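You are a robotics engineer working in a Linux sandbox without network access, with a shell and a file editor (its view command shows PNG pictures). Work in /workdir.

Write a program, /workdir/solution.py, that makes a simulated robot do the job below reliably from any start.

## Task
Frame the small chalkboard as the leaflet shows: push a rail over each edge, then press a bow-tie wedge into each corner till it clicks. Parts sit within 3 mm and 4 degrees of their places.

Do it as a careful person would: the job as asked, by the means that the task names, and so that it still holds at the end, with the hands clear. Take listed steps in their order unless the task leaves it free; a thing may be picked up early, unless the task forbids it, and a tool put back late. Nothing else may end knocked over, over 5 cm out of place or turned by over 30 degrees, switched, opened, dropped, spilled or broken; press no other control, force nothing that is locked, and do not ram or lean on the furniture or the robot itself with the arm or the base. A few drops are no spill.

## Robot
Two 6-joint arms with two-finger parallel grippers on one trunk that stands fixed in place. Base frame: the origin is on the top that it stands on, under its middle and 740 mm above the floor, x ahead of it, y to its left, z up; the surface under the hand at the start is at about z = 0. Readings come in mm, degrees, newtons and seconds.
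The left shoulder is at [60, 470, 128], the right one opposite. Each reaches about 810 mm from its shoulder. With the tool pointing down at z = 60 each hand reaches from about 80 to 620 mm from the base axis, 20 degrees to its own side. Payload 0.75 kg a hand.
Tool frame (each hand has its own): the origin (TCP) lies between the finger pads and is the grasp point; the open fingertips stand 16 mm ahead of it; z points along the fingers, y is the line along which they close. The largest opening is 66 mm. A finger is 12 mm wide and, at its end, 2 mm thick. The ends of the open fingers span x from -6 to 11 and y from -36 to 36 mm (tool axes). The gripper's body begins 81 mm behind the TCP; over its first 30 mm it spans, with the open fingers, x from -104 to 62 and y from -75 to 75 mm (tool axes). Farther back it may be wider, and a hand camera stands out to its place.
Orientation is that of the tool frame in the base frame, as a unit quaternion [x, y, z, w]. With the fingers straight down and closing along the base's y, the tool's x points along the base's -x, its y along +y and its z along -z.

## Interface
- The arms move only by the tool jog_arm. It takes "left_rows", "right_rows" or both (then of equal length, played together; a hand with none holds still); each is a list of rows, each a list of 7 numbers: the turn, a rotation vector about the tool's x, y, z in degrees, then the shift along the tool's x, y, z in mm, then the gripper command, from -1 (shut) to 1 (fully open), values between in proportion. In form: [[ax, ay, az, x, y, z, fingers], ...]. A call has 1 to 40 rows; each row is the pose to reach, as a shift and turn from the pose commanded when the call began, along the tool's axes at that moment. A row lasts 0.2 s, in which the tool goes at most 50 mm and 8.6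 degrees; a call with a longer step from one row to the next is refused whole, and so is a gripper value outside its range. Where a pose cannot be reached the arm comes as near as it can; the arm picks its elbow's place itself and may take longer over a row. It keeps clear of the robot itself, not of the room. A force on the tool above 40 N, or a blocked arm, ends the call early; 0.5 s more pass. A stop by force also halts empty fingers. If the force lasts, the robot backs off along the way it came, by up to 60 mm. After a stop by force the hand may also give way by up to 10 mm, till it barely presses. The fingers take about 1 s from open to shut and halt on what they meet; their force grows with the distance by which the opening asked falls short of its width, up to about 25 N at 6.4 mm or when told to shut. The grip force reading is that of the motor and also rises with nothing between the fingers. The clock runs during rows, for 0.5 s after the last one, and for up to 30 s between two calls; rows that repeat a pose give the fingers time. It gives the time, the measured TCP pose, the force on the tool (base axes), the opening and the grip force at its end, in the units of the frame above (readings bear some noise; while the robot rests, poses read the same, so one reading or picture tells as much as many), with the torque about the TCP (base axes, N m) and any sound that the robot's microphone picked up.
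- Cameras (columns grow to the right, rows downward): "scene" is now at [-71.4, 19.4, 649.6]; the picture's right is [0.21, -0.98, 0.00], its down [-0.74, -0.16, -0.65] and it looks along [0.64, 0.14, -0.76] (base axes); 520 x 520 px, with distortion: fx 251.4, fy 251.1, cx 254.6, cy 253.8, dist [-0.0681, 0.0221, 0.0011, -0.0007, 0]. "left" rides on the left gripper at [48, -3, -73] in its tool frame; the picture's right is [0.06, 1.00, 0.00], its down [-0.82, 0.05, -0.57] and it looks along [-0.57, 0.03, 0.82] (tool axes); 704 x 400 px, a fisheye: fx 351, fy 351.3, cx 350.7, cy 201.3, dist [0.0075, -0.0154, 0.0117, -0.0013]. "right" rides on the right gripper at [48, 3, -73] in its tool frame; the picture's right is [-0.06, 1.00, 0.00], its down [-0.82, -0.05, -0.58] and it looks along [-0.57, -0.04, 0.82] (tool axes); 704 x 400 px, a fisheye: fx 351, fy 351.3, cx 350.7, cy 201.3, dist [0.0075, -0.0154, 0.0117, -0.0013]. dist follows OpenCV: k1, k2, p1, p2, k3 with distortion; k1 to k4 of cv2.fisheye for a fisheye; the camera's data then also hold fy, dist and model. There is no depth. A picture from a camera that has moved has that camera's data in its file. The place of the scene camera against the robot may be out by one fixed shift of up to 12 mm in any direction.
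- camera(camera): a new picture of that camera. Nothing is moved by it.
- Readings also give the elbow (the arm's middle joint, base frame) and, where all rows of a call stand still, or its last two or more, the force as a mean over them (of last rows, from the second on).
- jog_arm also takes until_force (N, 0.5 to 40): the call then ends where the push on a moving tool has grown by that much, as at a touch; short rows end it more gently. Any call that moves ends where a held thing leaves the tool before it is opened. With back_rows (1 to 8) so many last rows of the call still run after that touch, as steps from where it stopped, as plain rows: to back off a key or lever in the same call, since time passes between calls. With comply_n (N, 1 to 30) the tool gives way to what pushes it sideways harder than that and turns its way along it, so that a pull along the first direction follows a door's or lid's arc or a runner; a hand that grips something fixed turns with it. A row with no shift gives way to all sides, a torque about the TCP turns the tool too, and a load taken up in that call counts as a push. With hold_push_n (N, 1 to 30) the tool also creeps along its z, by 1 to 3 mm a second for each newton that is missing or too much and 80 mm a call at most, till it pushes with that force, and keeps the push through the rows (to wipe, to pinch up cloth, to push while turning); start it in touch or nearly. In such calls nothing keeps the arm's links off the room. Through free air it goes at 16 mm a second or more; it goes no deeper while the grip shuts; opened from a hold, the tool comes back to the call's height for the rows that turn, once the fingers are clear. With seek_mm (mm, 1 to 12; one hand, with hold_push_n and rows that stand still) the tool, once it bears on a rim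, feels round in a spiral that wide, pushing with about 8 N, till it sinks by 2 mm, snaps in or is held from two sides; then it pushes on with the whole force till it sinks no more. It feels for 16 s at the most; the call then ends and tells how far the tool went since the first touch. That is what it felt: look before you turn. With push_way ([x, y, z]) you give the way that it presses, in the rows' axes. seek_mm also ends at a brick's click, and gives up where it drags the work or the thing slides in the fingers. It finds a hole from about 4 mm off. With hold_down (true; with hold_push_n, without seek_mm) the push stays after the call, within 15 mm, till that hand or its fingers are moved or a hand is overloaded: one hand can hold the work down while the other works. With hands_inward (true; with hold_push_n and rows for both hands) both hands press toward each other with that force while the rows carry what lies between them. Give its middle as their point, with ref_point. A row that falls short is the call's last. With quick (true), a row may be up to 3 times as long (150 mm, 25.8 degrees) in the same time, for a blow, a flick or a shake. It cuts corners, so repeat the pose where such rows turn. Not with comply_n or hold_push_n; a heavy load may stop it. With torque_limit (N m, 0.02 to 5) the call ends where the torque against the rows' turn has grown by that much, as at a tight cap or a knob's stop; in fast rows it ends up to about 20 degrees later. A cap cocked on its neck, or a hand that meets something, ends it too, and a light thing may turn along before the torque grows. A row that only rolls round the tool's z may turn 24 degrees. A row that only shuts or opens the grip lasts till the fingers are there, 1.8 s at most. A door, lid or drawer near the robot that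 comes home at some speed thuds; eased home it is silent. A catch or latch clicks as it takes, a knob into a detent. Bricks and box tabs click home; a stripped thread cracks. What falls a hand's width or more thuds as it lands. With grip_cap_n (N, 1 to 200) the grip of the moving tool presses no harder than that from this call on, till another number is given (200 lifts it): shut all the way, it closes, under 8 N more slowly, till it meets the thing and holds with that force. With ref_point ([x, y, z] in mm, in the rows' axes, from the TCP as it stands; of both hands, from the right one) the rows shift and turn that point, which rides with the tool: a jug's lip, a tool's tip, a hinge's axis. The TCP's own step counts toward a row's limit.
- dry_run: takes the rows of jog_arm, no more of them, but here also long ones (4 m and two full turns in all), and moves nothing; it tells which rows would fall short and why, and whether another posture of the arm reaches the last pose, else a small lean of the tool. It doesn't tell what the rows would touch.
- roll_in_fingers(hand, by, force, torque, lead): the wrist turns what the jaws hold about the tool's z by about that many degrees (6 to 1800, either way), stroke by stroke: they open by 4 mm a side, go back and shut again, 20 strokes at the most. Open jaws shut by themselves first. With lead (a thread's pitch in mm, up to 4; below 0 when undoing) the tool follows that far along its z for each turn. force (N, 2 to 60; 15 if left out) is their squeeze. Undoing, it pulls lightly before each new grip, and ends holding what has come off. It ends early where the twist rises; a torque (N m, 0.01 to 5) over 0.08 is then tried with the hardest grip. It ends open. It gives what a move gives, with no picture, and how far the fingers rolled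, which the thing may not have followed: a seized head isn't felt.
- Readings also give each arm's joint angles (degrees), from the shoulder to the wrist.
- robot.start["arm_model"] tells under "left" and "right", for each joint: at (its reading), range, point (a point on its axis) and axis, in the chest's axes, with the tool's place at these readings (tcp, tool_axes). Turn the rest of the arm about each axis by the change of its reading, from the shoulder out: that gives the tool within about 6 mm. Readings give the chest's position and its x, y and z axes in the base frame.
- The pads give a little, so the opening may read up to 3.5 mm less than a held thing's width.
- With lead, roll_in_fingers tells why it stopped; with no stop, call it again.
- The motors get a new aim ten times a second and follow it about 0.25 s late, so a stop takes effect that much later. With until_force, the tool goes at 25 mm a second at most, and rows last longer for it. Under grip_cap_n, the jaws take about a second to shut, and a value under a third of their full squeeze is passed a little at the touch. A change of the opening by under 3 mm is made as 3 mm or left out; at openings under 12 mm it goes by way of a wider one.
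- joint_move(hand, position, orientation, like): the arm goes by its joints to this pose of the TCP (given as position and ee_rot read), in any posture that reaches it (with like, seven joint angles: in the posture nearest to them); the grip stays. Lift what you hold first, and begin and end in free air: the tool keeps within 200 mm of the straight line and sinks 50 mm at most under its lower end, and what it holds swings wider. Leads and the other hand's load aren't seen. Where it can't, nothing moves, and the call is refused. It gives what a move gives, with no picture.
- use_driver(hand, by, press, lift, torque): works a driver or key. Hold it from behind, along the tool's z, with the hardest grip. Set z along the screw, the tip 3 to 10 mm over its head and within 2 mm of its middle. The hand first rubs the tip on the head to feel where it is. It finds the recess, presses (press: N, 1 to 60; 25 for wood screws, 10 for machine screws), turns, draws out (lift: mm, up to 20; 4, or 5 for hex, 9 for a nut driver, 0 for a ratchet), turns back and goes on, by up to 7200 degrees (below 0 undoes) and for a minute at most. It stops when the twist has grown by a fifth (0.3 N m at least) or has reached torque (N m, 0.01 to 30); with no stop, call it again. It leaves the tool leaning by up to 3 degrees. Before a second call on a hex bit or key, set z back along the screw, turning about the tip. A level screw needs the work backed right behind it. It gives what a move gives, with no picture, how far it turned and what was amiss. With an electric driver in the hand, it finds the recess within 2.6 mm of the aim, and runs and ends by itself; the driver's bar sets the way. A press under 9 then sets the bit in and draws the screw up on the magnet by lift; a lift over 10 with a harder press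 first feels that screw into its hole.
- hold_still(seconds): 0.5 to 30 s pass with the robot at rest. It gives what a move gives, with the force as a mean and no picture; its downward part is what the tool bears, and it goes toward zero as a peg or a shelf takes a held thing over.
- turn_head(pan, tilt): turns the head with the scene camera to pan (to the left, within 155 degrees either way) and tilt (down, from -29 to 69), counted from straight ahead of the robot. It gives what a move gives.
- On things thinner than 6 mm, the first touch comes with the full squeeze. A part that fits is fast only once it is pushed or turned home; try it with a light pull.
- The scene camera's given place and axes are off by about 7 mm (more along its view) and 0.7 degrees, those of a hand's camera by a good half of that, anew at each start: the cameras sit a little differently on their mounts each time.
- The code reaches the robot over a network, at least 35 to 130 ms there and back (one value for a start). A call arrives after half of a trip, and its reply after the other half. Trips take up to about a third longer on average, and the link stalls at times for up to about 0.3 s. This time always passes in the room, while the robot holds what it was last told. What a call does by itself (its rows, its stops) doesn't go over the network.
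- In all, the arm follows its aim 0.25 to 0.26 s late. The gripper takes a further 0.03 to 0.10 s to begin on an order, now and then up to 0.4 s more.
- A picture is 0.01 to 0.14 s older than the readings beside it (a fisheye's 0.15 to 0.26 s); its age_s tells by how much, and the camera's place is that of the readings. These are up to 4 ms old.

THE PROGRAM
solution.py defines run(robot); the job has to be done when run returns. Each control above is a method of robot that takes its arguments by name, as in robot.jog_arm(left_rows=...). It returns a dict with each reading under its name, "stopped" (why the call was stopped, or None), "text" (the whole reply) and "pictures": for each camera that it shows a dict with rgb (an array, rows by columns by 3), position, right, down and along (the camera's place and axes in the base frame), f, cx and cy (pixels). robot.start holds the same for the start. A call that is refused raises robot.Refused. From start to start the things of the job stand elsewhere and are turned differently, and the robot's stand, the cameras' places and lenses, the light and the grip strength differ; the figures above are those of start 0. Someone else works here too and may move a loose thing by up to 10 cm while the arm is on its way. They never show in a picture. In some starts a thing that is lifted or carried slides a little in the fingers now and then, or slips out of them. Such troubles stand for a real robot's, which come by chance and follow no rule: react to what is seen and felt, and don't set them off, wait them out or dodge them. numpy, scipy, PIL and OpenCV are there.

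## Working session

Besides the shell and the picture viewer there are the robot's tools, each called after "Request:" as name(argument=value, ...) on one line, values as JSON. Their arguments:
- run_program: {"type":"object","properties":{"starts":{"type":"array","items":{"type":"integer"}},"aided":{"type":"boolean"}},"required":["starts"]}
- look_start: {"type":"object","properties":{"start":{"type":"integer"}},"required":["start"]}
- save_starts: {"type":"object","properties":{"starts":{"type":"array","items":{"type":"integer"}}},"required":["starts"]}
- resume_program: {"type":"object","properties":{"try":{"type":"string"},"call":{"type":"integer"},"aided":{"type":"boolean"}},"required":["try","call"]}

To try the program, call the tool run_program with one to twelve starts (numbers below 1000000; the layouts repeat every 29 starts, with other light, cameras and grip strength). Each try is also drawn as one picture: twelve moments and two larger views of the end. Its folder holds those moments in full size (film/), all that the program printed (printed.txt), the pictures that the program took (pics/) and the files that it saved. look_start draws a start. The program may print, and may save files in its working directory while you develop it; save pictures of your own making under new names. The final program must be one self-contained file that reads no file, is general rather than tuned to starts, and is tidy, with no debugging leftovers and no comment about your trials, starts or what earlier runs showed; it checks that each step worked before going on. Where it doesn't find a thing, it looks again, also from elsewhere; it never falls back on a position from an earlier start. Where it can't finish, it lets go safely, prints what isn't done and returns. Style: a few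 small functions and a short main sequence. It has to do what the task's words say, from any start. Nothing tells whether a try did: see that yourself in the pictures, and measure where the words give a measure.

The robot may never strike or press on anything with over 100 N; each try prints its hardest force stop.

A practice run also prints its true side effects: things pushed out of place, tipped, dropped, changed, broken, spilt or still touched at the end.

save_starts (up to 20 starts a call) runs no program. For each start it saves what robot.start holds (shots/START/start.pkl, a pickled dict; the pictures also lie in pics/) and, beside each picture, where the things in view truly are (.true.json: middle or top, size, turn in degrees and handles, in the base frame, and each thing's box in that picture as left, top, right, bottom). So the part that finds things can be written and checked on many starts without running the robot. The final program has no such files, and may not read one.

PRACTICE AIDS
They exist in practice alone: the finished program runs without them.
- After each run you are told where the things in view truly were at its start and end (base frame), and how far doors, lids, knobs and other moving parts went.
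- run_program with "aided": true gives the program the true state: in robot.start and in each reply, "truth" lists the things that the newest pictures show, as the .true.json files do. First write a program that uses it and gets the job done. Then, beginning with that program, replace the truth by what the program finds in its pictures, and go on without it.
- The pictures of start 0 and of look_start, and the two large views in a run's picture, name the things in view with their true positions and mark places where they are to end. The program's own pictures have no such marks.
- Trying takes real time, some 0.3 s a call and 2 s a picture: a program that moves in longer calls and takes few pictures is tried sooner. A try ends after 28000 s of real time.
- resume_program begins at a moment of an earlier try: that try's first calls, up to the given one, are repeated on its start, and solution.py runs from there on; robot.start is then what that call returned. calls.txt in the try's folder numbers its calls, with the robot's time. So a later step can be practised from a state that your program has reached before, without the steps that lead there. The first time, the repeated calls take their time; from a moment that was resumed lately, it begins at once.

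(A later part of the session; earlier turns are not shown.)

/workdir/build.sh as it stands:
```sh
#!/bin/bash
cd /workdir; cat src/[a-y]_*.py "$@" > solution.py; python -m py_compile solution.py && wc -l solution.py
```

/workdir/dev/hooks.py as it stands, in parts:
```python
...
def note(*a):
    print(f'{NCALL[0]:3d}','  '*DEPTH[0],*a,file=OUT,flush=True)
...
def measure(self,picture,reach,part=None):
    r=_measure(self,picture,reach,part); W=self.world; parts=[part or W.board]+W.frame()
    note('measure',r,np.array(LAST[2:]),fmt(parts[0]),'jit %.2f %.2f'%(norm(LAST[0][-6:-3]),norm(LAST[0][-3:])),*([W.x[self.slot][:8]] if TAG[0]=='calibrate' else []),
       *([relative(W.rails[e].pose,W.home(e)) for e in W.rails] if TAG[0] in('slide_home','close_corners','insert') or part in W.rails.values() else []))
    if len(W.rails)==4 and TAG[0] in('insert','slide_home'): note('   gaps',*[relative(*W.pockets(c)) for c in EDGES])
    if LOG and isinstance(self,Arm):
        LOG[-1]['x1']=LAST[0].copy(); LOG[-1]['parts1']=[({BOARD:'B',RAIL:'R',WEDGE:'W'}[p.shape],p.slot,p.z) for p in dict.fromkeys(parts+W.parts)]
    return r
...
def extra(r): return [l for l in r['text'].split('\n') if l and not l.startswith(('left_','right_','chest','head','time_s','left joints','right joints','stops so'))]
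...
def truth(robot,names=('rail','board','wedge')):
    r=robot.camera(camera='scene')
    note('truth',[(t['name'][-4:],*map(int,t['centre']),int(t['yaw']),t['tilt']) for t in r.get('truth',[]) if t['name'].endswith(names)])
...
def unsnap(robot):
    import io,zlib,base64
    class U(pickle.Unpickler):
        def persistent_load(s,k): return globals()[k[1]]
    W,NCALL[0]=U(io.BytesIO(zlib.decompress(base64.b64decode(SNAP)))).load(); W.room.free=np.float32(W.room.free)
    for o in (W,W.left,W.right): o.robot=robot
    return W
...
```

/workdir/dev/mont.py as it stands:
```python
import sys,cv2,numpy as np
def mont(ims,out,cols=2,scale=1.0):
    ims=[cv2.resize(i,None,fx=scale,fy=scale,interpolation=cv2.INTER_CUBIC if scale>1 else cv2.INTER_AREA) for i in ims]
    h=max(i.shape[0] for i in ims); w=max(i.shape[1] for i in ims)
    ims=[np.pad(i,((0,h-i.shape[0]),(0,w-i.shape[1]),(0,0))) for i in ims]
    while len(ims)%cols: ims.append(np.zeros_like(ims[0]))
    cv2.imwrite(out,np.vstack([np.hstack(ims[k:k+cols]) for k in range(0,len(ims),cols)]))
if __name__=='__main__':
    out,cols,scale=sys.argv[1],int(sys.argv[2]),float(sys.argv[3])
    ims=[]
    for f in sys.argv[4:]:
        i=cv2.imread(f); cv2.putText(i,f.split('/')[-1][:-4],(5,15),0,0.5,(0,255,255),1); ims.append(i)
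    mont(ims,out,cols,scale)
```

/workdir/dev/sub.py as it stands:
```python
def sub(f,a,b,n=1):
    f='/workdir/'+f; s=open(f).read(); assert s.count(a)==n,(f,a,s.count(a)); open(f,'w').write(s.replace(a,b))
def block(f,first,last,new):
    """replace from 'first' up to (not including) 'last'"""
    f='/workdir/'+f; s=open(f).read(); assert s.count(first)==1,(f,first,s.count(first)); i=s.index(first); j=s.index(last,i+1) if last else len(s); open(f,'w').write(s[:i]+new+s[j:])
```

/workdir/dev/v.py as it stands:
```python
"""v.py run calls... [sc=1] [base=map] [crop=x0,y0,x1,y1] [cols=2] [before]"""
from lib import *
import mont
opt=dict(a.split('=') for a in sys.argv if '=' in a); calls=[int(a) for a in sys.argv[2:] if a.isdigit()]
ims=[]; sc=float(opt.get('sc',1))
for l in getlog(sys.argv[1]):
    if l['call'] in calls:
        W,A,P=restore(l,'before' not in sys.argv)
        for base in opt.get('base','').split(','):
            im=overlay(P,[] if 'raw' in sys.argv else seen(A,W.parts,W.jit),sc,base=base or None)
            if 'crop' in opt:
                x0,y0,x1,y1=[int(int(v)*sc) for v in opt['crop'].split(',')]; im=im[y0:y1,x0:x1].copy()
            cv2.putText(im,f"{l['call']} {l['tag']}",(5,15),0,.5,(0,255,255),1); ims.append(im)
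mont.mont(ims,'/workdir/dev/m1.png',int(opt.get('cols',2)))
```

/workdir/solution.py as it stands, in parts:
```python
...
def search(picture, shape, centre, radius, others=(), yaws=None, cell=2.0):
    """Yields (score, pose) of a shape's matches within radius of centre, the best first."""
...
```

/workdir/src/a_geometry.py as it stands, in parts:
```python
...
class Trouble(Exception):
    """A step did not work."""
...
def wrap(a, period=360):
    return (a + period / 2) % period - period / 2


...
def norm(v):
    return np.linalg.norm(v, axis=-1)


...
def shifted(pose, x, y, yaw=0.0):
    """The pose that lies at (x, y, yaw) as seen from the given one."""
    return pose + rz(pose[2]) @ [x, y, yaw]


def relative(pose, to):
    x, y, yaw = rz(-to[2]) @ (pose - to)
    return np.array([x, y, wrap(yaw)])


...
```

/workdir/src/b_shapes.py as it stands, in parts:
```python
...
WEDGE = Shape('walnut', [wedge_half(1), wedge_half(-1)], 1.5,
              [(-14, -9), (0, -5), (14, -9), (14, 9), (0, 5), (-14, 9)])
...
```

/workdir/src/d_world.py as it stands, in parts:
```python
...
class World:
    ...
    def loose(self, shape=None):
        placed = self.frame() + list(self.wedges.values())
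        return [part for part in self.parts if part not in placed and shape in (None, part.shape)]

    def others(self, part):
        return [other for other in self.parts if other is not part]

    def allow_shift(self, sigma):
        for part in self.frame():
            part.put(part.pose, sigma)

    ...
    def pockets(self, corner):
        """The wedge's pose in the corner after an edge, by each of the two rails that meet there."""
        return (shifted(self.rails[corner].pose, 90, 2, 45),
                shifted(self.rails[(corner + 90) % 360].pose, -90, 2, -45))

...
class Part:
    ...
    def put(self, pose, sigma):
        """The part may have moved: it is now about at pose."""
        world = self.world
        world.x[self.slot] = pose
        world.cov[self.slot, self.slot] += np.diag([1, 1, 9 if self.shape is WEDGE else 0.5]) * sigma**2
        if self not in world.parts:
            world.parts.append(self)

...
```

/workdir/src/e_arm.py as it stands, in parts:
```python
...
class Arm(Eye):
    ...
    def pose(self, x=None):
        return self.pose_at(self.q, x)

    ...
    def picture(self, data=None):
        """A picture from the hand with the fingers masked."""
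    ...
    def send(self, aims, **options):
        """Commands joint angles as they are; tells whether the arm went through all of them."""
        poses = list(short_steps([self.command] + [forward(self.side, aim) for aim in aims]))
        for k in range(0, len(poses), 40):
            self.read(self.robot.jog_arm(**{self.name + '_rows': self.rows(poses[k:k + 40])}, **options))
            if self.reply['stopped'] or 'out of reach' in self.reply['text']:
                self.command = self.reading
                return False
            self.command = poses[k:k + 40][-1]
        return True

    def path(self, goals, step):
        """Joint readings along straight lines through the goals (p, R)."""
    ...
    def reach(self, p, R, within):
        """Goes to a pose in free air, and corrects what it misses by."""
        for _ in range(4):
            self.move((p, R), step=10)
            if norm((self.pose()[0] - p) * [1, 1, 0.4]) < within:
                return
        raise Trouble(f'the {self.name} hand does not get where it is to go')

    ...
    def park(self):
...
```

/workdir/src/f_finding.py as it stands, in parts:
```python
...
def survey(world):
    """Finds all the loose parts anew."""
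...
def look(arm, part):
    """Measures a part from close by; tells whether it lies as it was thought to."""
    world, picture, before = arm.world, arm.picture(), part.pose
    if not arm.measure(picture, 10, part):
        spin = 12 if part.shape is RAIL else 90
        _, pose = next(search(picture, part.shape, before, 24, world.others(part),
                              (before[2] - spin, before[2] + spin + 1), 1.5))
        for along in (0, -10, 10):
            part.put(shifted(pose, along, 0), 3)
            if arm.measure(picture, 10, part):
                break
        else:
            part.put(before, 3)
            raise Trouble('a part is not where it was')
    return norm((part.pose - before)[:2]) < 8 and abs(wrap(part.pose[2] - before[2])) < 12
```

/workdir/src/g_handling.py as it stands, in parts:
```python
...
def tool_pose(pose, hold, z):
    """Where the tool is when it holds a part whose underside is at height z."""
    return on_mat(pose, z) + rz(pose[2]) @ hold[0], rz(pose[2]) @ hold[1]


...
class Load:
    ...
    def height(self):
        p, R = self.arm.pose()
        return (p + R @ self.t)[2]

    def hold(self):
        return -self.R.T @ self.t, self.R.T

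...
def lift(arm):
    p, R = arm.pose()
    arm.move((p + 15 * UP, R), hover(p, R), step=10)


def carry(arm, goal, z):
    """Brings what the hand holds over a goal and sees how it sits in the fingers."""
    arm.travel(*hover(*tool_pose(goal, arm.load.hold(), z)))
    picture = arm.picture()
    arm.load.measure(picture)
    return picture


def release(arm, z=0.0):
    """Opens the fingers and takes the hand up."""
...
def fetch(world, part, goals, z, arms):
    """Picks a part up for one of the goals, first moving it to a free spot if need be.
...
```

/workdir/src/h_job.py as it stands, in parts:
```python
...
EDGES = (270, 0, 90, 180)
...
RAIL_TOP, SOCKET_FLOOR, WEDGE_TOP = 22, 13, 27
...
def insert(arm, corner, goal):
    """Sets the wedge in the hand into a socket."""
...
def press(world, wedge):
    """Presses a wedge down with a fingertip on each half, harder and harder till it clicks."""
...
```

View /workdir/start0/pics/000_scene.png

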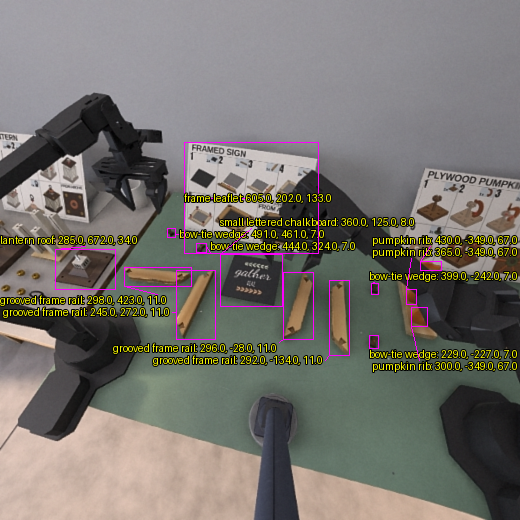

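```bash
cd /workdir && grep -l seek_mm dev/e*.py; grep -n "seek_mm" dev/e*.py | cut -c1-220; cat dev/lib.py; ls runs/030_start0 runs/030_start0/film; cat runs/030_start0/trace.txt | cut -c1-220 | head -90
```

```text
import glob,json,pickle,os,sys
for f in sorted(glob.glob('/workdir/src/[a-y]_*.py')): exec(compile(open(f).read(),f,'exec'))
np.set_printoptions(precision=2,suppress=True,linewidth=200)
SH=dict(B=BOARD,R=RAIL,W=WEDGE)
def load(f):
    j=json.load(open(f[:-4]+'.json')); j['rgb']=cv2.imread(f)[...,::-1].copy(); return j
class FakeRobot:
    def __init__(s,start): s.start=start
def overlay(picture,things,sc=1,gamma=.7,base=None):
    im=np.uint8(255*(picture.data['rgb'][...,::-1]/255.)**gamma) if base is None else cv2.cvtColor(np.uint8(255*np.nan_to_num(picture.maps[base]).clip(0,1)),cv2.COLOR_GRAY2BGR)
    im=cv2.resize(im,None,fx=sc,fy=sc,interpolation=cv2.INTER_CUBIC)
    for k,(shape,R,t) in enumerate(things):
        i=shape.outline(-R.T@t)
        for other,M,o in things[:k]+things[k+1:]: i&=~other.hides((shape.points@R.T+t-o)@M,-o@M)
        for u in picture.pixels(shape.points[i]@R.T+t):
            if np.isfinite(u).all() and abs(u).max()<2000: cv2.circle(im,np.int32(((u+.5)*sc-.5)*16),12,(0,0,255),-1,cv2.LINE_AA,4)
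    m=cv2.resize(np.uint8(np.isnan(picture.maps['mat'])),None,fx=sc,fy=sc,interpolation=cv2.INTER_NEAREST); im[m>0,0]=np.minimum(im[m>0,0].astype(int)+70,255)
    return im
def seen(arm,parts,jit=np.zeros(6)):
    p,R=arm.camera(); p,R=p+jit[:3],turn(jit[3:])@R
    return [(a.shape,R.T@rz(a.pose[2]),R.T@(on_mat(a.pose,a.z)-p)) for a in parts]+([arm.load.seen()] if arm.load else [])
_fit=fit
def fit(*a):
    global LAST
    LAST=_fit(*a); return LAST
def rundir(run): return sorted(glob.glob(f'/workdir/runs/{int(run):03d}_*' if str(run).isdigit() else f'/workdir/runs/{run}'))[0]
def getlog(run):
    L=pickle.load(open(rundir(run)+'/log.pkl','rb'))
    for l in L:
        if 'data' in l: l['data']['rgb']=cv2.imdecode(l['data']['png'],1)[...,::-1].copy()
    return L
def start(n): return pickle.load(open(f'/workdir/shots/{n}/start.pkl','rb'))
def mkpart(W,nm,slot,z):
    p=Part.__new__(Part); p.world,p.shape,p.slot,p.z=W,SH[nm],slot,z; return p
def restore(l,after=False):
    """world, arm and picture as they were at a log entry"""
    W=World(FakeRobot(start(0))); A=getattr(W,l['arm']); A.read(l['reply'])
    P=Picture(l['data']); A.mount=A.mount[0],A.reading[1].T@P.R
    W.x=l['x'].copy(); W.cov=np.float64(l['cov']); parts=l['parts']; ld=l['load']; W.jit=np.zeros(6)
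    if after and 'x1' in l: W.x=l['x1'][:-6].copy(); parts=l['parts1']; W.jit=l['x1'][-6:]
    if after and 'load1' in l: ld=l['load1']
    W.parts=[mkpart(W,*p) for p in parts]
    W.board=[p for p in W.parts if p.shape is BOARD][0]
    if ld:
        A.load=Load.__new__(Load); A.load.arm,A.load.part,A.load.R,A.load.t=A,mkpart(W,ld[0],None,0),ld[1],ld[2]
    return W,A,A.picture(l['data'])
runs/030_start0:
calls.txt
film
film.png
log.pkl
mov.pkl
pics
printed.txt
solution.py
trace.txt

runs/030_start0/film:
00_465s.png
01_465s.png
02_491s.png
03_499s.png
04_526s.png
05_555s.png
06_618s.png
07_651s.png
08_687s.png
09_724s.png
10_769s.png
11_769s.png
324  fit_wedge  270
324    slide_home  0
324      easiest <14> R[365.85  37.52   0.1 ] 0 7.50
326       -> (left [ 4.   0.  22.9]y0l0s0 [364.63  35.45   0.54]) 0.0s
327      . move True z 72.9 miss [0.37 1.57 2.28] [ 0.1  -0.16 -0.02] F [-0.7  1.3  0.1]
328      look left R[365.85  37.52   0.1 ]
329        measure True [0.91 0.79] R[365.1   35.47  -0.12] jit 0.25 0.02 [-1.97  0.08 -0.12] [ 0.5   0.08 -0.66] [-0.52 -0.02  0.13] [ 0.03 -0.54  0.05]
329       -> True 0.1s
329      grasp left R[365.1   35.47  -0.12] [ 4.   0.  22.9]y0l0s0 7.50
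330        . move True z 44.9 miss [ 1.24  2.24 -0.52] [ 0.54 -0.05  0.05] F [-4.2  6.2 -2.2]
331        . move True z 44.9 miss [ 0.71  0.25 -0.49] [ 0.21 -0.18  0.06] F [ 1.2 -0.6  0.9]
332        . move True z 30.4 miss [ 0.88 -0.45 -0.25] [-0.21 -0.35  0.12] F [ 0.8 -1.   2.5]
334      measure True [0.85 0.95] R[364.98  35.21  -0.1 ] jit 0.07 0.02 [-1.97  0.08 -0.12] [ 0.37 -0.17 -0.63] [-0.56 -0.    0.13] [ 0.04 -0.51  0.04]
334         gaps [-1.17  0.43  0.51] [-0.29 -0.56 -0.76] [-0.7   0.92  0.08] [1.29 0.86 0.16]
335      . move True z 29.5 miss [ 0.38 -0.22 -0.31] [ 0.    0.   -0.52] F [ 4.5 -4.7  8.8]
336      measure True [0.86 0.95] R[364.88  35.12   0.03] jit 0.03 0.00 [-1.96  0.07 -0.12] [ 0.27 -0.26 -0.51] [-0.56  0.02  0.11] [ 0.05 -0.51  0.04]
336         gaps [-1.31  0.7   0.39] [-0.26 -0.43 -0.62] [-0.7   0.92  0.07] [1.29 0.86 0.16]
337      . move True z 29.5 miss [ 0.17 -0.3  -0.31] [ 0.    0.   -0.51] F [-0.5  1.8  7.2]
338      measure True [0.86 0.95] R[364.8   35.13   0.01] jit 0.02 0.00 [-1.96  0.07 -0.12] [ 0.18 -0.25 -0.52] [-0.57  0.03  0.11] [ 0.05 -0.51  0.04]
338         gaps [-1.22  0.74  0.4 ] [-0.31 -0.39 -0.63] [-0.7   0.92  0.07] [1.29 0.86 0.16]
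339      . move True z 29.5 miss [ 0.19 -0.19 -0.31] [-0.   -0.   -0.52] F [ 5.3 -4.8  8.6]
340      measure True [0.85 0.95] R[364.77  35.2    0.02] jit 0.02 0.00 [-1.96  0.06 -0.12] [ 0.15 -0.18 -0.52] [-0.57  0.04  0.1 ] [ 0.05 -0.5   0.04]
340         gaps [-1.15  0.71  0.4 ] [-0.26 -0.32 -0.62] [-0.7   0.92  0.07] [1.29 0.85 0.16]
341      . move True z 29.5 miss [ 0.15 -0.22 -0.32] [-0.   -0.   -0.52] F [-0.2  1.1  7.2]
342      measure True [0.89 0.95] R[364.75  35.24   0.01] jit 0.01 0.01 [-1.96  0.06 -0.12] [ 0.13 -0.14 -0.53] [-0.58  0.05  0.11] [ 0.06 -0.5   0.04]
342         gaps [-1.11  0.69  0.4 ] [-0.25 -0.29 -0.63] [-0.7   0.92  0.07] [1.29 0.85 0.16]
343      . move True z 29.5 miss [ 0.03 -0.19 -0.32] [ 0.    0.   -0.41] F [0.1 1.1 7.3]
345      . move True z 76.7 miss [ 0.1  -0.07 -5.38] [ 0.36  0.46 -0.19] F [ 1.2 -3.1 -1.5]
345      look left R[364.64  35.23   0.12]
346        measure True [0.91 0.8 ] R[364.68  35.35  -0.01] jit 0.07 0.03 [-1.95  0.07 -0.12] [ 0.07 -0.04 -0.54] [-0.53  0.1   0.06] [ 0.06 -0.59  0.04]
346       -> True 0.1s
346    survey 
349     -> B[363.75 127.38   0.54] R[271.81 128.48 -89.59] R[364.68  35.35  -0.01] R[455.66 127.7   90.6 ] R[ 362.83  219.96 -179.43] W[ 234. -232.  168.] W[ 405. -247.    0.] W[498. 464.  60.] W[447. 323. 168.] 0.5s
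349    fetch  W[447. 323. 168.] ([274.57  37.93 -44.8 ] [274.57  37.93 135.2 ]) 16 (left)
349      easiest <28> W[447. 323. 168.] 16
351       -> (left [ 0.   4.  23.9]y90l0s0 [274.57  37.93 -44.8 ]) 0.0s
353      look left W[447. 323. 168.]
354        measure True [1.   0.89] W[447.11 326.67 169.79] jit 0.39 0.12
354       -> True 0.2s
354      grasp left W[447.11 326.67 169.79] [ 0.   4.  23.9]y90l0s0
355        . move True z 45.9 miss [ 0.17 -0.03  0.01] [-0.11 -0.08  0.17] F [ 2.1 -1.   0.2]
356        . move True z 23.9 miss [-0.36  0.24  1.24] [-0.07  0.11  0.06] F [ 0.6 -0.8  2.8]
359      load [1. 1.] [ 0.7  -0.89  0.48 -0.12 -0.46 -0.03] w 27.0
359    insert left 270 [274.57  37.93 -44.8 ]
359      carry left [274.57  37.93 -44.8 ] 22
362        load [0.81 0.79] [ 0.02  0.01 -0.17 -0.05 -0.32 -0.08] w 27.0
362      measure True [0.88 0.  ] B[363.55 127.12   0.53] jit 0.12 0.05 [-0.83  0.4  -0.45] [ 0.39 -0.09 -0.53] [-0.45 -0.03  0.16] [-0.32 -0.72 -0.05]
362         gaps [-0.55 -0.46  0.08] [-0.24 -0.42 -0.68] [-0.4   1.16  0.2 ] [ 0.57 -0.54  0.4 ]
362      lower_wedge left [274.44  37.07 -44.95]
363        . move True z 56.5 miss [ 1.41 -0.72  0.77] [ 0.06 -0.37 -0.23] F [ 1.5 -1.7  0.5]
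369        . lined up 6 [-0.2 -0.  32.2]
373        . lined up 2 [ 0.1 -0.4 28.7]
377        . lined up 2 [ 0.   0.3 25.5]
381        . bow [-0.3  0.5 29.7] F0 [ 0.1 -0.4 28.4] F1 [ 0.4 -0.5 27.7] F1 [-0.1  0.2 25.2] F1 [ 0.   0.1 24.8] F3 [-0.1 -0.  24.3] F4 [-0.1 -0.  24.1] F8 n 8
382       -> False 0.1s
383      . move True z 98.6 miss [ 0.44 -0.24 -3.6 ] [ 0.55 -0.07  0.11] F [ 2.8 -5.7  0.9]
383      carry left [274.44  37.07 -44.95] 22
385        load [0.74 0.74] [ 0.02 -0.02  3.29 -0.1  -2.64  0.08] w 27.0
385      measure True [0.81 0.  ] B[363.54 127.12   0.54] jit 0.13 0.06 [-0.48  1.47 -0.5 ] [ 0.91 -0.59 -0.79] [-0.48  0.02  0.38] [ 0.03 -0.31 -0.17]
385         gaps [-0.05 -0.32  0.29] [-0.69 -1.19 -1.16] [0.02 0.78 0.55] [ 1.55 -1.71  0.33]
385      lower_wedge left [275.19  36.84 -45.11]
386        . move True z 59.6 miss [0.52 0.28 2.31] [-0.26 -0.08 -0.12] F [-1.   0.  -0.9]
390        . lined up 4 [-0.2 -0.4 35.2]
398        . lined up 5 [ 0.3  0.3 31.1]
400        . lined up 1 [-0.3 -0.3 30.8]
407        . bow [-0.3 -0.3 30.4] F0 [-0.1 -0.3 29.3] F2 [-0.2  0.2 26.3] F0 [ 0.4  0.3 25.5] F2 [ 0.6  0.3 24.7] F2 [ 0.6  0.1 22.8] F2 [ 0.5  0.1 22.8] F6 n 11
408       -> False 0.1s
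409      . move True z 100.3 miss [-0.77  0.19 -1.48] [ 0.18 -0.1   0.12] F [ 2.2 -3.6 -0.2]
409      carry left [275.19  36.84 -45.11] 22
411        load [0.8  0.69] [ 0.    0.02  0.13  0.08 -0.99 -0.07] w 27.0
411      measure True [0.98 0.  ] B[363.54 127.12   0.54] jit 0.05 0.03 [-0.19  0.99 -0.25] [ 1.14 -0.85 -0.76] [-0.44 -0.36  0.33] [-0.21 -0.59 -0.24]
411         gaps [-0.28 -0.51  0.51] [-0.93 -1.32 -1.09] [-0.22  0.72  0.57] [ 0.28 -1.39  0.01]
411      lower_wedge left [275.27  36.55 -44.97]
412        . move True z 59.6 miss [-1.73  0.41  4.01] [-0.23 -0.1   0.04] F [-0.1  1.2 -0.1]
413          # stopped in row 8 (left hand): the held thing left the tool; the commanded pose is now the  []
417        . lined up 5 [ 0.2  0.  36.2]
424        . lined up 2 [ 0.2  0.  30.5]
436        . bow [-0.   0.  24.2] F2 [-0.1  0.3 20.7] F0 [-0.   0.3 20.4] F2 [-0.1  0.  19.5] F2 [-0.  -0.2 19.2] F3 [-0.1 -0.4 19.1] F6 [-0.2 -1.1 17.7] F8 n 17
437       -> True 0.1s
437      release left 13
439    press  W[274.74  36.27 -45.12]
439      easiest <14> W[274.74  36.27 -45.12] 13
441       -> (left [ 0.   4.  23.9]y90l0s0 [274.74  36.27 -45.12]) 0.0s
442      . move True z 86.9 miss [ 0.07 -0.2   4.69] [-0.35 -0.36 -0.14] F [-0.2 -0.1 -0.7]
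443      look left W[274.74  36.27 -45.12]
444        measure False [0.72 0.23] W[274.74  36.27 -45.12] jit 0.03 0.02
444        measure False [0.79 0.  ] W[220.74 -17.73   8.88] jit 0.22 0.05
444        measure False [0.79 0.  ] W[210.86 -19.28   8.88] jit 0.22 0.05
444        measure False [0.79 0.  ] W[230.62 -16.19   8.88] jit 0.22 0.05
444        !! look Trouble('a part is not where it was')
```

```bash
cd /workdir && for r in runs/*; do if [ -f $r/trace.txt ]; then n=$(grep -c -i "seek\|felt" $r/trace.txt); echo -n "$r:$n "; fi; done; echo; grep -h -i "seek\|felt" runs/*/trace.txt runs/*/printed.txt | cut -c1-260 | head -20; grep -l "left the tool" runs/*/trace.txt runs/*/calls.txt runs/*/printed.txt
```

```text
runs/011_start0:0 runs/012_start0:0 runs/013_start0:0 runs/014_start0:0 runs/015_start0:0 runs/016_start0:0 runs/017_start0:0 runs/018_start0:0 runs/018_start1:0 runs/018_start2:0 runs/019_start1:0 runs/020_start0:0 runs/021_start0:0 runs/022_start0:0 runs/023_start0:0 runs/024_start0:0 runs/025_start0:0 runs/025_start1:0 runs/026_start0:0 runs/027_start0:0 runs/028_start0:0 runs/029_start0:0 runs/030_start0:0 
runs/017_start0/trace.txt
runs/030_start0/trace.txt
```

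```bash
cd /workdir && grep -n "hold_push\|comply" dev/e*.py | cut -c1-200; python - <<'E'
import sys; sys.path.insert(0,'dev')
from sub import *
sub('src/e_arm.py',"""            if self.reply['stopped'] or 'out of reach' in self.reply['text']:
                self.command = self.reading
                return False
""","""            if self.reply['stopped'] or 'out of reach' in self.reply['text']:
                self.command = self.reading
                if 'left the tool' in self.reply['text']:
                    raise Trouble('a part slipped out of the fingers')
                return False
""")
sub('src/f_finding.py',"""        _, pose = next(search(picture, part.shape, before, 24, world.others(part),
                              (before[2] - spin, before[2] + spin + 1), 1.5))
        for along in (0, -10, 10):
            part.put(shifted(pose, along, 0), 3)
            if arm.measure(picture, 10, part):""","""        score, pose = next(search(picture, part.shape, before, 24, world.others(part),
                                  (before[2] - spin, before[2] + spin + 1), 1.5))
        for along in (0, -10, 10):
            part.put(shifted(pose, along, 0), 3)
            if score > 0 and arm.measure(picture, 10, part):""")
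E
cat > dev/e13.py <<'E'
def main(robot):
    world=unsnap(robot)
    for corner,aim in zip((180,90,270,0),[(1.8,0),(0,1.8),(-1.3,-1.3),(0,-1.5)]):
        survey(world); socket=world.socket(corner)
        wedge=min(world.loose(WEDGE),key=lambda part: norm(part.pose[:2]-[330,330]))
        arm,goal=fetch(world,wedge,[socket,socket+[0,0,180]],RAIL_TOP-6,[world.left])
        world.allow_shift(1)
        arm.measure(carry(arm,goal,RAIL_TOP),6); note('gaps',*[relative(*world.pockets(c)) for c in EDGES])
        socket=world.socket(corner)
        goal=shifted(socket,*aim,180*(abs(wrap(goal[2]-socket[2]))>90))
        load=arm.load
        arm.reach(*tool_pose(goal,load.hold(),RAIL_TOP+6),within=1)
        note('before',relative(load.pose(),goal),load.height(),arm.force)
        R=arm.pose()[1]
        arm.send(3*[arm.aim],hold_push_n=12,seek_mm=4,push_way=(-R[2]).tolist())
        note(arm.reply['time_s'],extra(arm.reply)); note('after',relative(load.pose(),goal),load.height(),arm.force)
        arm.command=arm.reading
        p=arm.picture(); world.allow_shift(1); arm.measure(p,6); note('gaps',*[relative(*world.pockets(c)) for c in EDGES])
        if load.height()<RAIL_TOP-2.5:
            release(arm,SOCKET_FLOOR); world.wedges[corner]=wedge
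            try: press(world,wedge)
            except Trouble: pass
            truth(robot)
        else:
            load.rocking=4; lift(arm); insert(arm,corner,goal); world.wedges[corner]=wedge
            try: press(world,wedge)
            except Trouble: pass
    world.left.park()
E
./build.sh dev/hooks.py dev/snap.py dev/e13.py
```

```text
dev/e4.py:25:    r=robot.jog_arm(left_rows=[[0,0,0,0,0,0,-1]]*15,hold_push_n=15,hold_down=True); MOV.append(('left','hp',L.cp,L.cR,r))
1340 solution.py
```

Request:
resume_program(try="014_start0", call=324, aided=true)

```text
start 0: the program crashed; ended at 699 s after 97 calls; force stops 0; side effects: cs wedge3 is still touched; picture: runs/031_start0/film.png
truly, at the start (base frame, mm): grooved frame rail middle [298.0, 423.0, 11.0], turned 96.0 degrees; grooved frame rail middle [296.0, -28.0, 11.0], turned 172.0 degrees; grooved frame rail middle [292.0, -134.0, 11.0], turned 3.0 degrees; grooved frame rail middle [245.0, 272.0, 11.0], turned -3.0 degrees; bow-tie wedge middle [491.0, 461.0, 7.0], turned 8.0 degrees; bow-tie wedge middle [444.0, 324.0, 7.0], turned 124.0 degrees; bow-tie wedge middle [229.0, -227.0, 7.0], turned -60.0 degrees; bow-tie wedge middle [399.0, -242.0, 7.0], turned -50.0 degrees; small lettered chalkboard middle [360.0, 125.0, 8.0], turned -90.0 degrees; frame leaflet middle [605.0, 202.0, 133.0], turned -93.0 degrees; pumpkin rib middle [300.0, -349.0, 67.0], turned 90.0 degrees; pumpkin rib middle [365.0, -349.0, 67.0], turned 90.0 degrees; pumpkin rib middle [430.0, -349.0, 67.0], turned 90.0 degrees; lantern roof middle [285.0, 672.0, 34.0], turned -88.0 degrees
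truly, at the end (base frame, mm): grooved frame rail middle [359.0, 224.0, 11.0], turned 178.0 degrees; grooved frame rail middle [348.0, 19.0, 11.0], turned -9.0 degrees; grooved frame rail middle [247.0, 138.0, 11.0], turned -99.0 degrees; grooved frame rail middle [452.0, 115.0, 11.0], turned 94.0 degrees; bow-tie wedge middle [436.0, 213.0, 29.0], turned 90.0 degrees; bow-tie wedge middle [264.0, 216.0, 29.0], turned 176.0 degrees; bow-tie wedge middle [258.0, 43.0, 78.0], turned 85.0 degrees; bow-tie wedge middle [399.0, -242.0, 7.0], turned -50.0 degrees; small lettered chalkboard middle [355.0, 127.0, 8.0], turned -90.0 degrees; pumpkin rib middle [300.0, -349.0, 67.0], turned 90.0 degrees; pumpkin rib middle [365.0, -349.0, 67.0], turned 90.0 degrees; pumpkin rib middle [430.0, -349.0, 67.0], turned 90.0 degrees; slotted oak stand middle [365.0, -535.0, 64.0], turned -90.0 degrees; frame leaflet middle [605.0, 202.0, 133.0], turned -93.0 degrees; pumpkin leaflet middle [619.0, -535.0, 133.0], turned -90.0 degrees
cpu 5.585067547 calls 421 pics 19
Traceback (most recent call last):
  File "solution.py", line 1310, in run
    try: (globals().get('main') or _run)(Spy(robot))
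         ~~~~~~~~~~~~~~~~~~~~~~~~~~~~~~~^^^^^^^^^^^^
  File "solution.py", line 1337, in main
    load.rocking=4; lift(arm); insert(arm,corner,goal); world.wedges[corner]=wedge
                               ~~~~~~^^^^^^^^^^^^^^^^^
  File "solution.py", line 1228, in g
    try: r=f(*a,**k)
           ~^^^^^^^^
  File "solution.py", line 1117, in insert
    raise Trouble('the rails do not meet in a corner')
<run_path>.Trouble: the rails do not meet in a corner
```

```bash
cd /workdir; cut -c1-520 runs/031_start0/trace.txt | grep -v "\. move\|easiest\|->" | head -90
```

```text
324  survey 
327  fetch  W[447. 323. 168.] ([ 272.89  217.93 -134.53] [272.89 217.93  45.47]) 16 (left)
331    look left W[447. 323. 168.]
332      measure True [0.95 0.81] W[446.88 326.4  170.03] jit 0.41 0.13
332    grasp left W[446.88 326.4  170.03] [ 0.   4.  23.9]y90l0s0
337    load [1. 1.] [ 0.94 -0.32  0.52 -0.22 -0.44  0.15] w 27.0
337  carry left [ 272.89  217.93 -134.53] 22
339    load [0.85 0.78] [ 0.   -0.04 -0.32 -0.2  -0.16  0.05] w 27.0
339  measure True [0.79 0.  ] B[363.55 127.23   0.54] jit 0.12 0.07
339  gaps [ 1.14 -1.75  1.35] [-0.23 -0.66 -1.41] [-0.22  0.53  0.2 ] [ 0.3   0.53 -0.15]
340  before [ 0.03 -0.01 -0.05] 28.91169997335235 [-0.2  0.8 -0.5]
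341    #  ['the left tool went since the first touch: [5.5, 2.0, -2.7]']
341  515.9 ['the left tool went since the first touch: [5.5, 2.0, -2.7]']
341  after [-5.76  6.92  0.08] 19.36124003191231 [-6.2  6.8  9.3]
342  measure False [0.11 0.  ] B[363.55 127.23   0.54] jit 0.09 0.02
342  gaps [ 1.14 -1.75  1.35] [-0.23 -0.66 -1.41] [-0.22  0.53  0.2 ] [ 0.3   0.53 -0.15]
342  release left 13
344  press  W[ 280.43  215.27 -134.33]
348    look left W[ 280.43  215.27 -134.33]
349      measure False [0.48 0.33] W[ 280.43  215.27 -134.33] jit 0.17 0.09
349      !! look Trouble('a part is not where it was')
349    !! press Trouble('a part is not where it was')
350  truth [('rail', 371, 227, 11, 179, 0), ('rail', 360, 34, 11, -1, 0), ('rail', 254, 128, 11, -97, 0), ('rail', 452, 125, 11, 89, 0), ('edge', 491, 461, 7, 8, 0), ('edge', 276, 215, 29, 180, 0), ('edge', 229, -227, 7, -60, 0), ('edge', 399, -242, 7, -50, 0), ('oard', 359, 126, 8, -90, 0)]
350  survey 
353  fetch  W[498. 464.  60.] ([452.69 218.34 135.62] [452.69 218.34 315.62]) 16 (left)
357    look left W[498. 464.  60.]
358      measure True [0.78 0.81] W[493.94 463.77  53.07] jit 0.02 0.01
358    grasp left W[493.94 463.77  53.07] [ 0.   4.  23.9]y90l0s0
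363    load [0.94 0.86] [ 0.19  0.75  0.16  0.06 -0.46 -0.27] w 27.0
363  carry left [452.69 218.34 135.62] 22
366    load [0.81 0.78] [-0.01  0.02  2.56 -0.09 -0.36  0.02] w 27.0
366  measure True [0.51 0.  ] B[363.86 127.17   0.53] jit 0.08 0.02
366  gaps [-2.87 -2.43 -0.24] [ 0.62 -0.47  0.11] [ 0.22 -2.25  0.24] [-0.09  1.54 -0.12]
368  before [-0.18  0.52  0.13] 27.042517301561503 [ 1.2 -0.2 -0.4]
369    #  ['the left tool went since the first touch: [-8.9, -4.5, -3.1]']
369  586.5 ['the left tool went since the first touch: [-8.9, -4.5, -3.1]']
369  after [-1.3   8.87  0.09] 18.817791177887592 [10.1 -7.   9.4]
370  measure False [0.12 0.  ] B[363.86 127.17   0.53] jit 0.09 0.02
370  gaps [-2.87 -2.43 -0.24] [ 0.62 -0.47  0.11] [ 0.22 -2.25  0.24] [-0.09  1.54 -0.12]
370  release left 13
372  press  W[448.56 208.33 134.74]
376    look left W[448.56 208.33 134.74]
377      measure False [0.44 0.  ] W[448.56 208.33 134.74] jit 0.22 0.06
377      !! look Trouble('a part is not where it was')
377    !! press Trouble('a part is not where it was')
378  truth [('rail', 359, 224, 11, 179, 0), ('rail', 359, 31, 11, -2, 0), ('rail', 254, 128, 11, -97, 0), ('rail', 452, 115, 11, 94, 0), ('edge', 436, 213, 29, 90, 0), ('edge', 267, 209, 29, -177, 0), ('edge', 229, -227, 7, -60, 0), ('edge', 399, -242, 7, -50, 0), ('oard', 356, 126, 8, -89, 0)]
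378  survey 
381  fetch  W[ 234. -232.  168.] ([274.13  38.26 -45.24] [274.13  38.26 134.76]) 16 (left)
381    detours  W[ 234. -232.  168.] ([274.13  38.26 -45.24] [274.13  38.26 134.76]) 16
385    look right W[ 234. -232.  168.]
386      measure True [0.89 0.81] W[ 237.29 -230.27  165.16] jit 0.06 0.01
386    grasp right W[ 237.29 -230.27  165.16] [ 0.   4.  23.9]y90l0s0
392    load [1.02 1.  ] [ 0.04 -0.06  1.09 -0.15 -0.45  0.13] w 27.0
392    carry right [198 -44   0] 0
395      load [0.98 0.92] [-0.04 -0.02  0.11 -0.05 -0.47  0.  ] w 27.0
395    set_down right [198 -44   0]
397      release right
399    look right W[199.06 -44.4   -0.23]
400      measure True [0.88 0.86] W[199.54 -43.37   0.51] jit 0.21 0.09
405    look left W[199.54 -43.37   0.51]
406      measure True [0.58 0.69] W[199.89 -42.07   0.3 ] jit 0.26 0.08
406    grasp left W[199.89 -42.07   0.3 ] [ 0.   4.  23.9]y90l0s0
411    load [0.96 0.83] [-0.14 -0.12 -0.49 -0.11 -0.34 -0.01] w 27.0
411  carry left [274.13  38.26 -45.24] 22
413    load [0.82 0.67] [ 0.02 -0.03  0.34  0.01 -0.25 -0.21] w 27.0
413  measure False [0.49 0.  ] B[364.07 127.     0.52] jit 0.13 0.09
413  gaps [-10.61 -14.76  -4.13] [-4.98 -5.47 -1.9 ] [ 0.28 -2.4   0.44] [-0.49 -5.12  5.59]
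416  before [-0.73  0.05  0.03] 26.759129889650357 [-0.1  2.8 -1.4]
417    #  ['the left tool went since the first touch: [-10.2, 1.6, -1.2]']
417  693.6 ['the left tool went since the first touch: [-10.2, 1.6, -1.2]']
417  after [-3.54 -7.99  0.16] 20.441594698741422 [  3.5 -10.2  10.9]
418  measure False [0.12 0.  ] B[364.07 127.     0.52] jit 0.02 0.01
418  gaps [-10.61 -14.76  -4.13] [-4.98 -5.47 -1.9 ] [ 0.28 -2.4   0.44] [-0.49 -5.12  5.59]
419  insert left 270 [264.53  36.1  -49.28]
419    carry left [264.53  36.1  -49.28] 22
421      load [0.76 0.58] [-0.    0.03 -1.12  0.16 -2.85 -0.35] w 27.0
421    measure False [0.25 0.  ] B[364.07 127.     0.52] jit 0.08 0.05 [ 1.58 -6.79 -6.87] [ 0.29 -3.4  -2.74] [-0.34 -1.37 -0.84] [-1.21  0.16 -1.28]
421       gaps [-10.61 -14.76  -4.13] [-4.98 -5.47 -1.9 ] [ 0.28 -2.4   0.44] [-0.49 -5.12  5.59]
421    !! insert Trouble('the rails do not meet in a corner')
```

View /workdir/runs/031_start0/film.png

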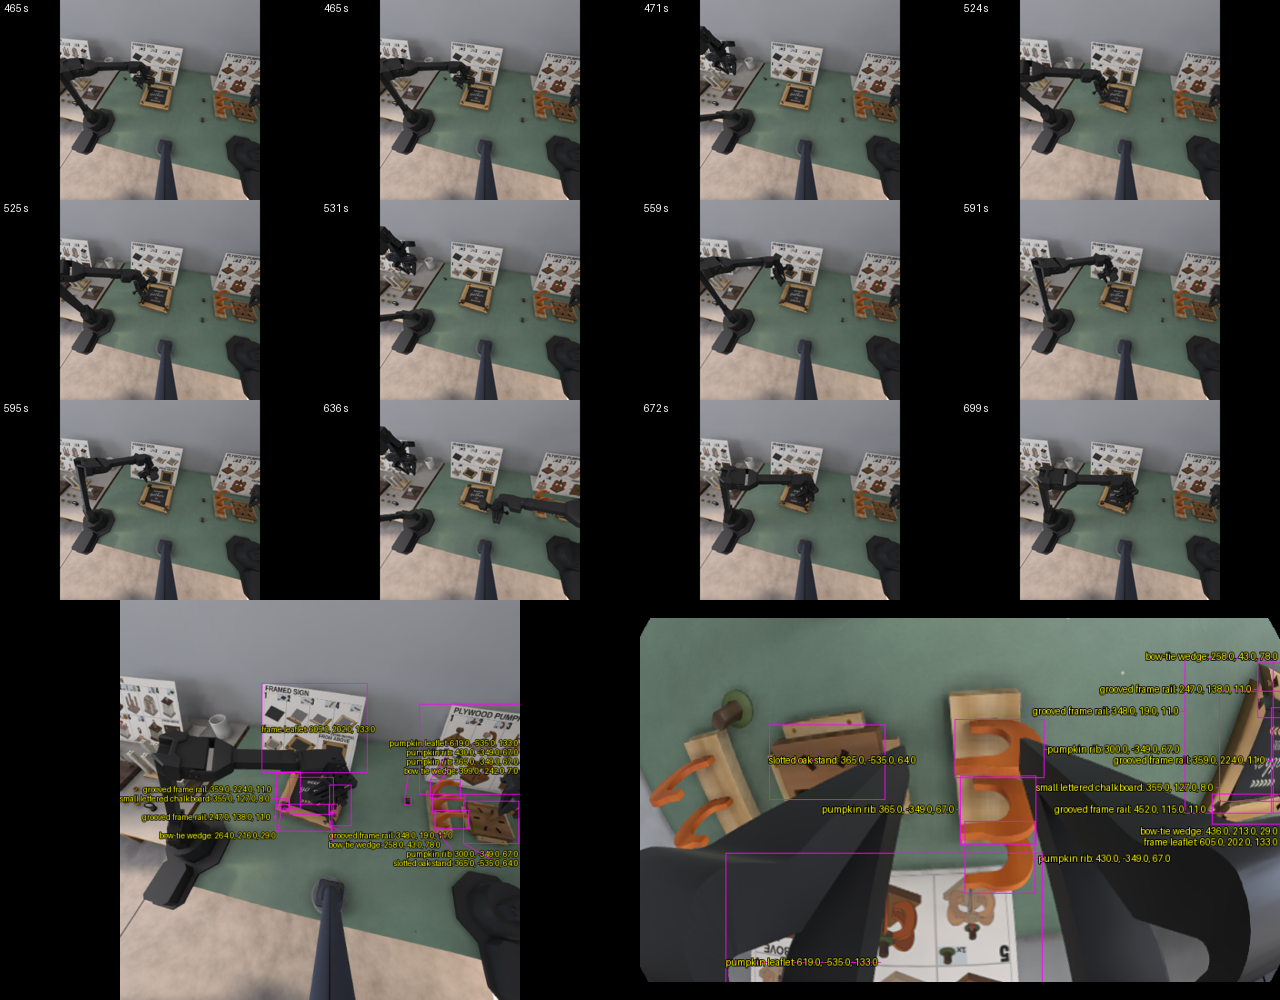

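```bash
cd /workdir && for e in 7 8 9 10 12; do echo "--- e$e"; cut -c1-230 dev/e$e.py; done
```

```text
--- e7
def main(robot):
    world = World(robot)
    attempt(find_board,world)
    for edge in EDGES:
        attempt(fit_rail,world, edge)
        truth(robot)
    snapshot(world,'rails')
    attempt(close_corners,world)
    truth(robot)
    survey(world); snapshot(world,'closed')
--- e8
def insert(world,corner,off):
    socket=world.socket(corner); goals=[socket,socket+[0,0,180]]
    wedge=min(world.loose(WEDGE),key=lambda w:norm(w.pose[:2]-[330,330]))
    arm,goal=fetch(world,wedge,goals,17,[world.left]); flip=goal[2]-socket[2]
    goal=lambda: shifted(world.socket(corner),*off,flip)
    arm.measure(carry(arm,goal(),22),6); note('gap',relative(*world.pockets(corner)))
    arm.settle(*tool_pose(goal(),arm.load.hold(),32),within=.6)
    P=arm.picture(); arm.load.measure(P); arm.measure(P,4); note('gap',relative(*world.pockets(corner)))
    hold=arm.load.hold(); note('hold',fmt(hold))
    arm.settle(*tool_pose(goal(),hold,24.5),within=.3)
    P=arm.picture(); arm.load.measure(P); arm.measure(P,4); note('rel',relative(arm.load.pose(),goal()),arm.load.height())
    for z in (22.5,21,19.5,18,16.5):
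        arm.move(tool_pose(goal(),hold,z),step=1)
    arm.picture()
    release(arm,17); world.wedges[corner]=wedge
    arm.picture()
    arm.open_to(0); note('w',arm.width)
    arm.settle(*tool_pose(world.socket(corner)+[0,0,flip],hold,22+14-6+2),within=.5)
    for top in (33,31,29,27,25,23,21,19,17,15):
        ok=arm.move(tool_pose(world.socket(corner)+[0,0,flip],hold,top-6),step=1)
        if not ok or 'click' in arm.reply['text']: break
    arm.picture(); lift(arm); arm.open_to(66); arm.picture(); truth(world.robot)
def main(robot):
    world=unsnap(robot)
    for A in (world.left,world.right): A.trim*=0
    TAG[0]='insert'
    insert(world,90,(0,0))
    insert(world,180,(0,0))
    survey(world); snapshot(world,'two')
--- e9
def main(robot):
    world=World(robot); A=world.left; world.right.park()
    p,R=np.array([350.,200,120]),tool_axes(-40,0)
    def check(name):
        A.send([(p+30*UP,R)]*2); a=A.q-inverse(1,*A.command)
        A.send([(p+k*UP,R) for k in (22,15,7,0,0)]); print(name,a,A.q-inverse(1,*A.command))
    def sync():
        A.read(robot.joint_move(hand='left',position=p.tolist(),orientation=Rotation.from_matrix(R).as_quat().tolist())); print(A.reply['text'][:1500] if not sync.n else '',A.reply['time_s'],A.q-inverse(1,p,R)); A.command=p,R; syn
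    sync.n=0
    check('start'); check('start'); sync(); check('synced')
    print(A.send([(np.array([150.,200,200]),R),(np.array([60.,420,200]),R)]),A.reply['stopped'],extra(A.reply)); A.send([(np.array([200.,250,200]),R)]); check('short'); sync(); check('synced')
    A.open_to(0)
    for k in range(3):
        print(A.send([(np.array([180.,180,60]),R)]),A.send([(np.array([180.,180,z]),R) for z in range(55,-10,-5)],until_force=15),extra(A.reply),A.reading[0]); check('stop'); sync(); check('synced')
--- e10
def main(robot):
    world=unsnap(robot); corner=270; arm=world.left; load=arm.load; flip=world.flip
    TAG[0]='insert'
    for k,off in enumerate([(0,1.3),(0,-1.3),(1.5,0),(-1.2,1),(0,2),(0,-2),(1,-1),(0,0)]):
        goal=lambda x=0,y=0: shifted(world.socket(corner),off[0]+x,off[1]+y,flip)
        old=world.socket(corner); world.allow_shift(1)
        arm.measure(carry(arm, shifted(old,0,0,flip), RAIL_TOP), 6)
        print('    moved',relative(world.socket(corner),old),'gap',relative(*world.pockets(corner)),'hold',load.hold()[0])
        arm.settle(*tool_pose(goal(), load.hold(), RAIL_TOP + 2), within=0.5)
        st=lambda: '%s h%.1f F%.0f'%(relative(load.pose(),world.socket(corner))[:2],load.height(),arm.force[2])
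        out=[st()]
        arm.move(tool_pose(goal(), load.hold(), 19), step=1, quick=False); out.append(st())
        for z in (18.5,17.5,16.5):
            arm.move(*[tool_pose(goal(x,y), load.hold(), z) for x,y in((.7,1.3),(-.7,1.3),(-.7,-1.3),(.7,-1.3),(0,0))], step=1, quick=False); out.append(st())
        print(off,*out,sep=' | ')
        p,R=arm.pose(); arm.move((p+15*UP,R),step=3,quick=False); 
        if arm.width<20: print('lost'); break
--- e12
def main(robot):
    world=World(robot); arm=world.left; world.right.park(); rng=np.random.default_rng(0); arm.open_to(0)
    E=np.eye(6)
    def go(qs): arm.send([forward(1,q) for q in qs])
    for xy,yaw,lean in [((275,38),45,0),((455,38),-45,20),((455,218),45,0),((275,218),-45,0)]:
      for rep in range(3):
        R=tool_axes(yaw,lean); p=np.array([*xy,80.])-R@TIP+rng.uniform(-3,3,3)
        arm.move((p+50*UP,R)); arm.move((p+9*UP,R),step=10)
        c=inverse(1,*arm.command); mid=arm.friction(arm.q).mean(0); lag=arm.q-c
        c=c+np.clip(lag-mid,-abs(arm.friction(arm.q)[0]-mid),abs(arm.friction(arm.q)[0]-mid)); go([c]*3)
        def solve():
            J=np.array([np.r_[(forward(1,arm.q+.01*E[j])[0]-forward(1,arm.q)[0])/.01] for j in (1,3,4)]).T
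            d=np.linalg.solve(J,p-arm.reading[0]); return d,J
        d,J=solve(); out=['z%.0f'%(arm.reading[0][2]-p[2])]
        first=np.array([1,1.])
        for k in range(8):
            d,J=solve(); mm=d[1:]*norm(J.T)[1:]; out.append(mm.round(1))
            act=abs(mm)>.3
            if not act.any(): break
            m=np.r_[0,0,0,act,0]; c=c+m*np.r_[0,0,0,d[1:]*np.where(first,1,.6),0]; first=first*~act
            half=np.array([0,0,0,.2,.27,0])*m
            go([c-1.3*m]*3+[c-.5*m]+[c+half]*4+[c]*2)
        print(xy,*out)
        out=[]; c=c+E[1]*(mid[1]-arm.friction(arm.q)[0,1])
        for i in range(5):
            go([c+E[1]*.3*f for f in (.5,1,1)]); c=c+E[1]*.3
            d,J=solve(); out.append(np.r_[d[1:]*norm(J.T)[1:],arm.reading[0][2]-p[2],arm.force[2]].round(1))
        print('     down',*out)
```

```bash
cd /workdir && python dev/v.py 30 362 385 411 444 sc=2 crop=200,60,520,330 cols=2
```

```text
(no output)
```

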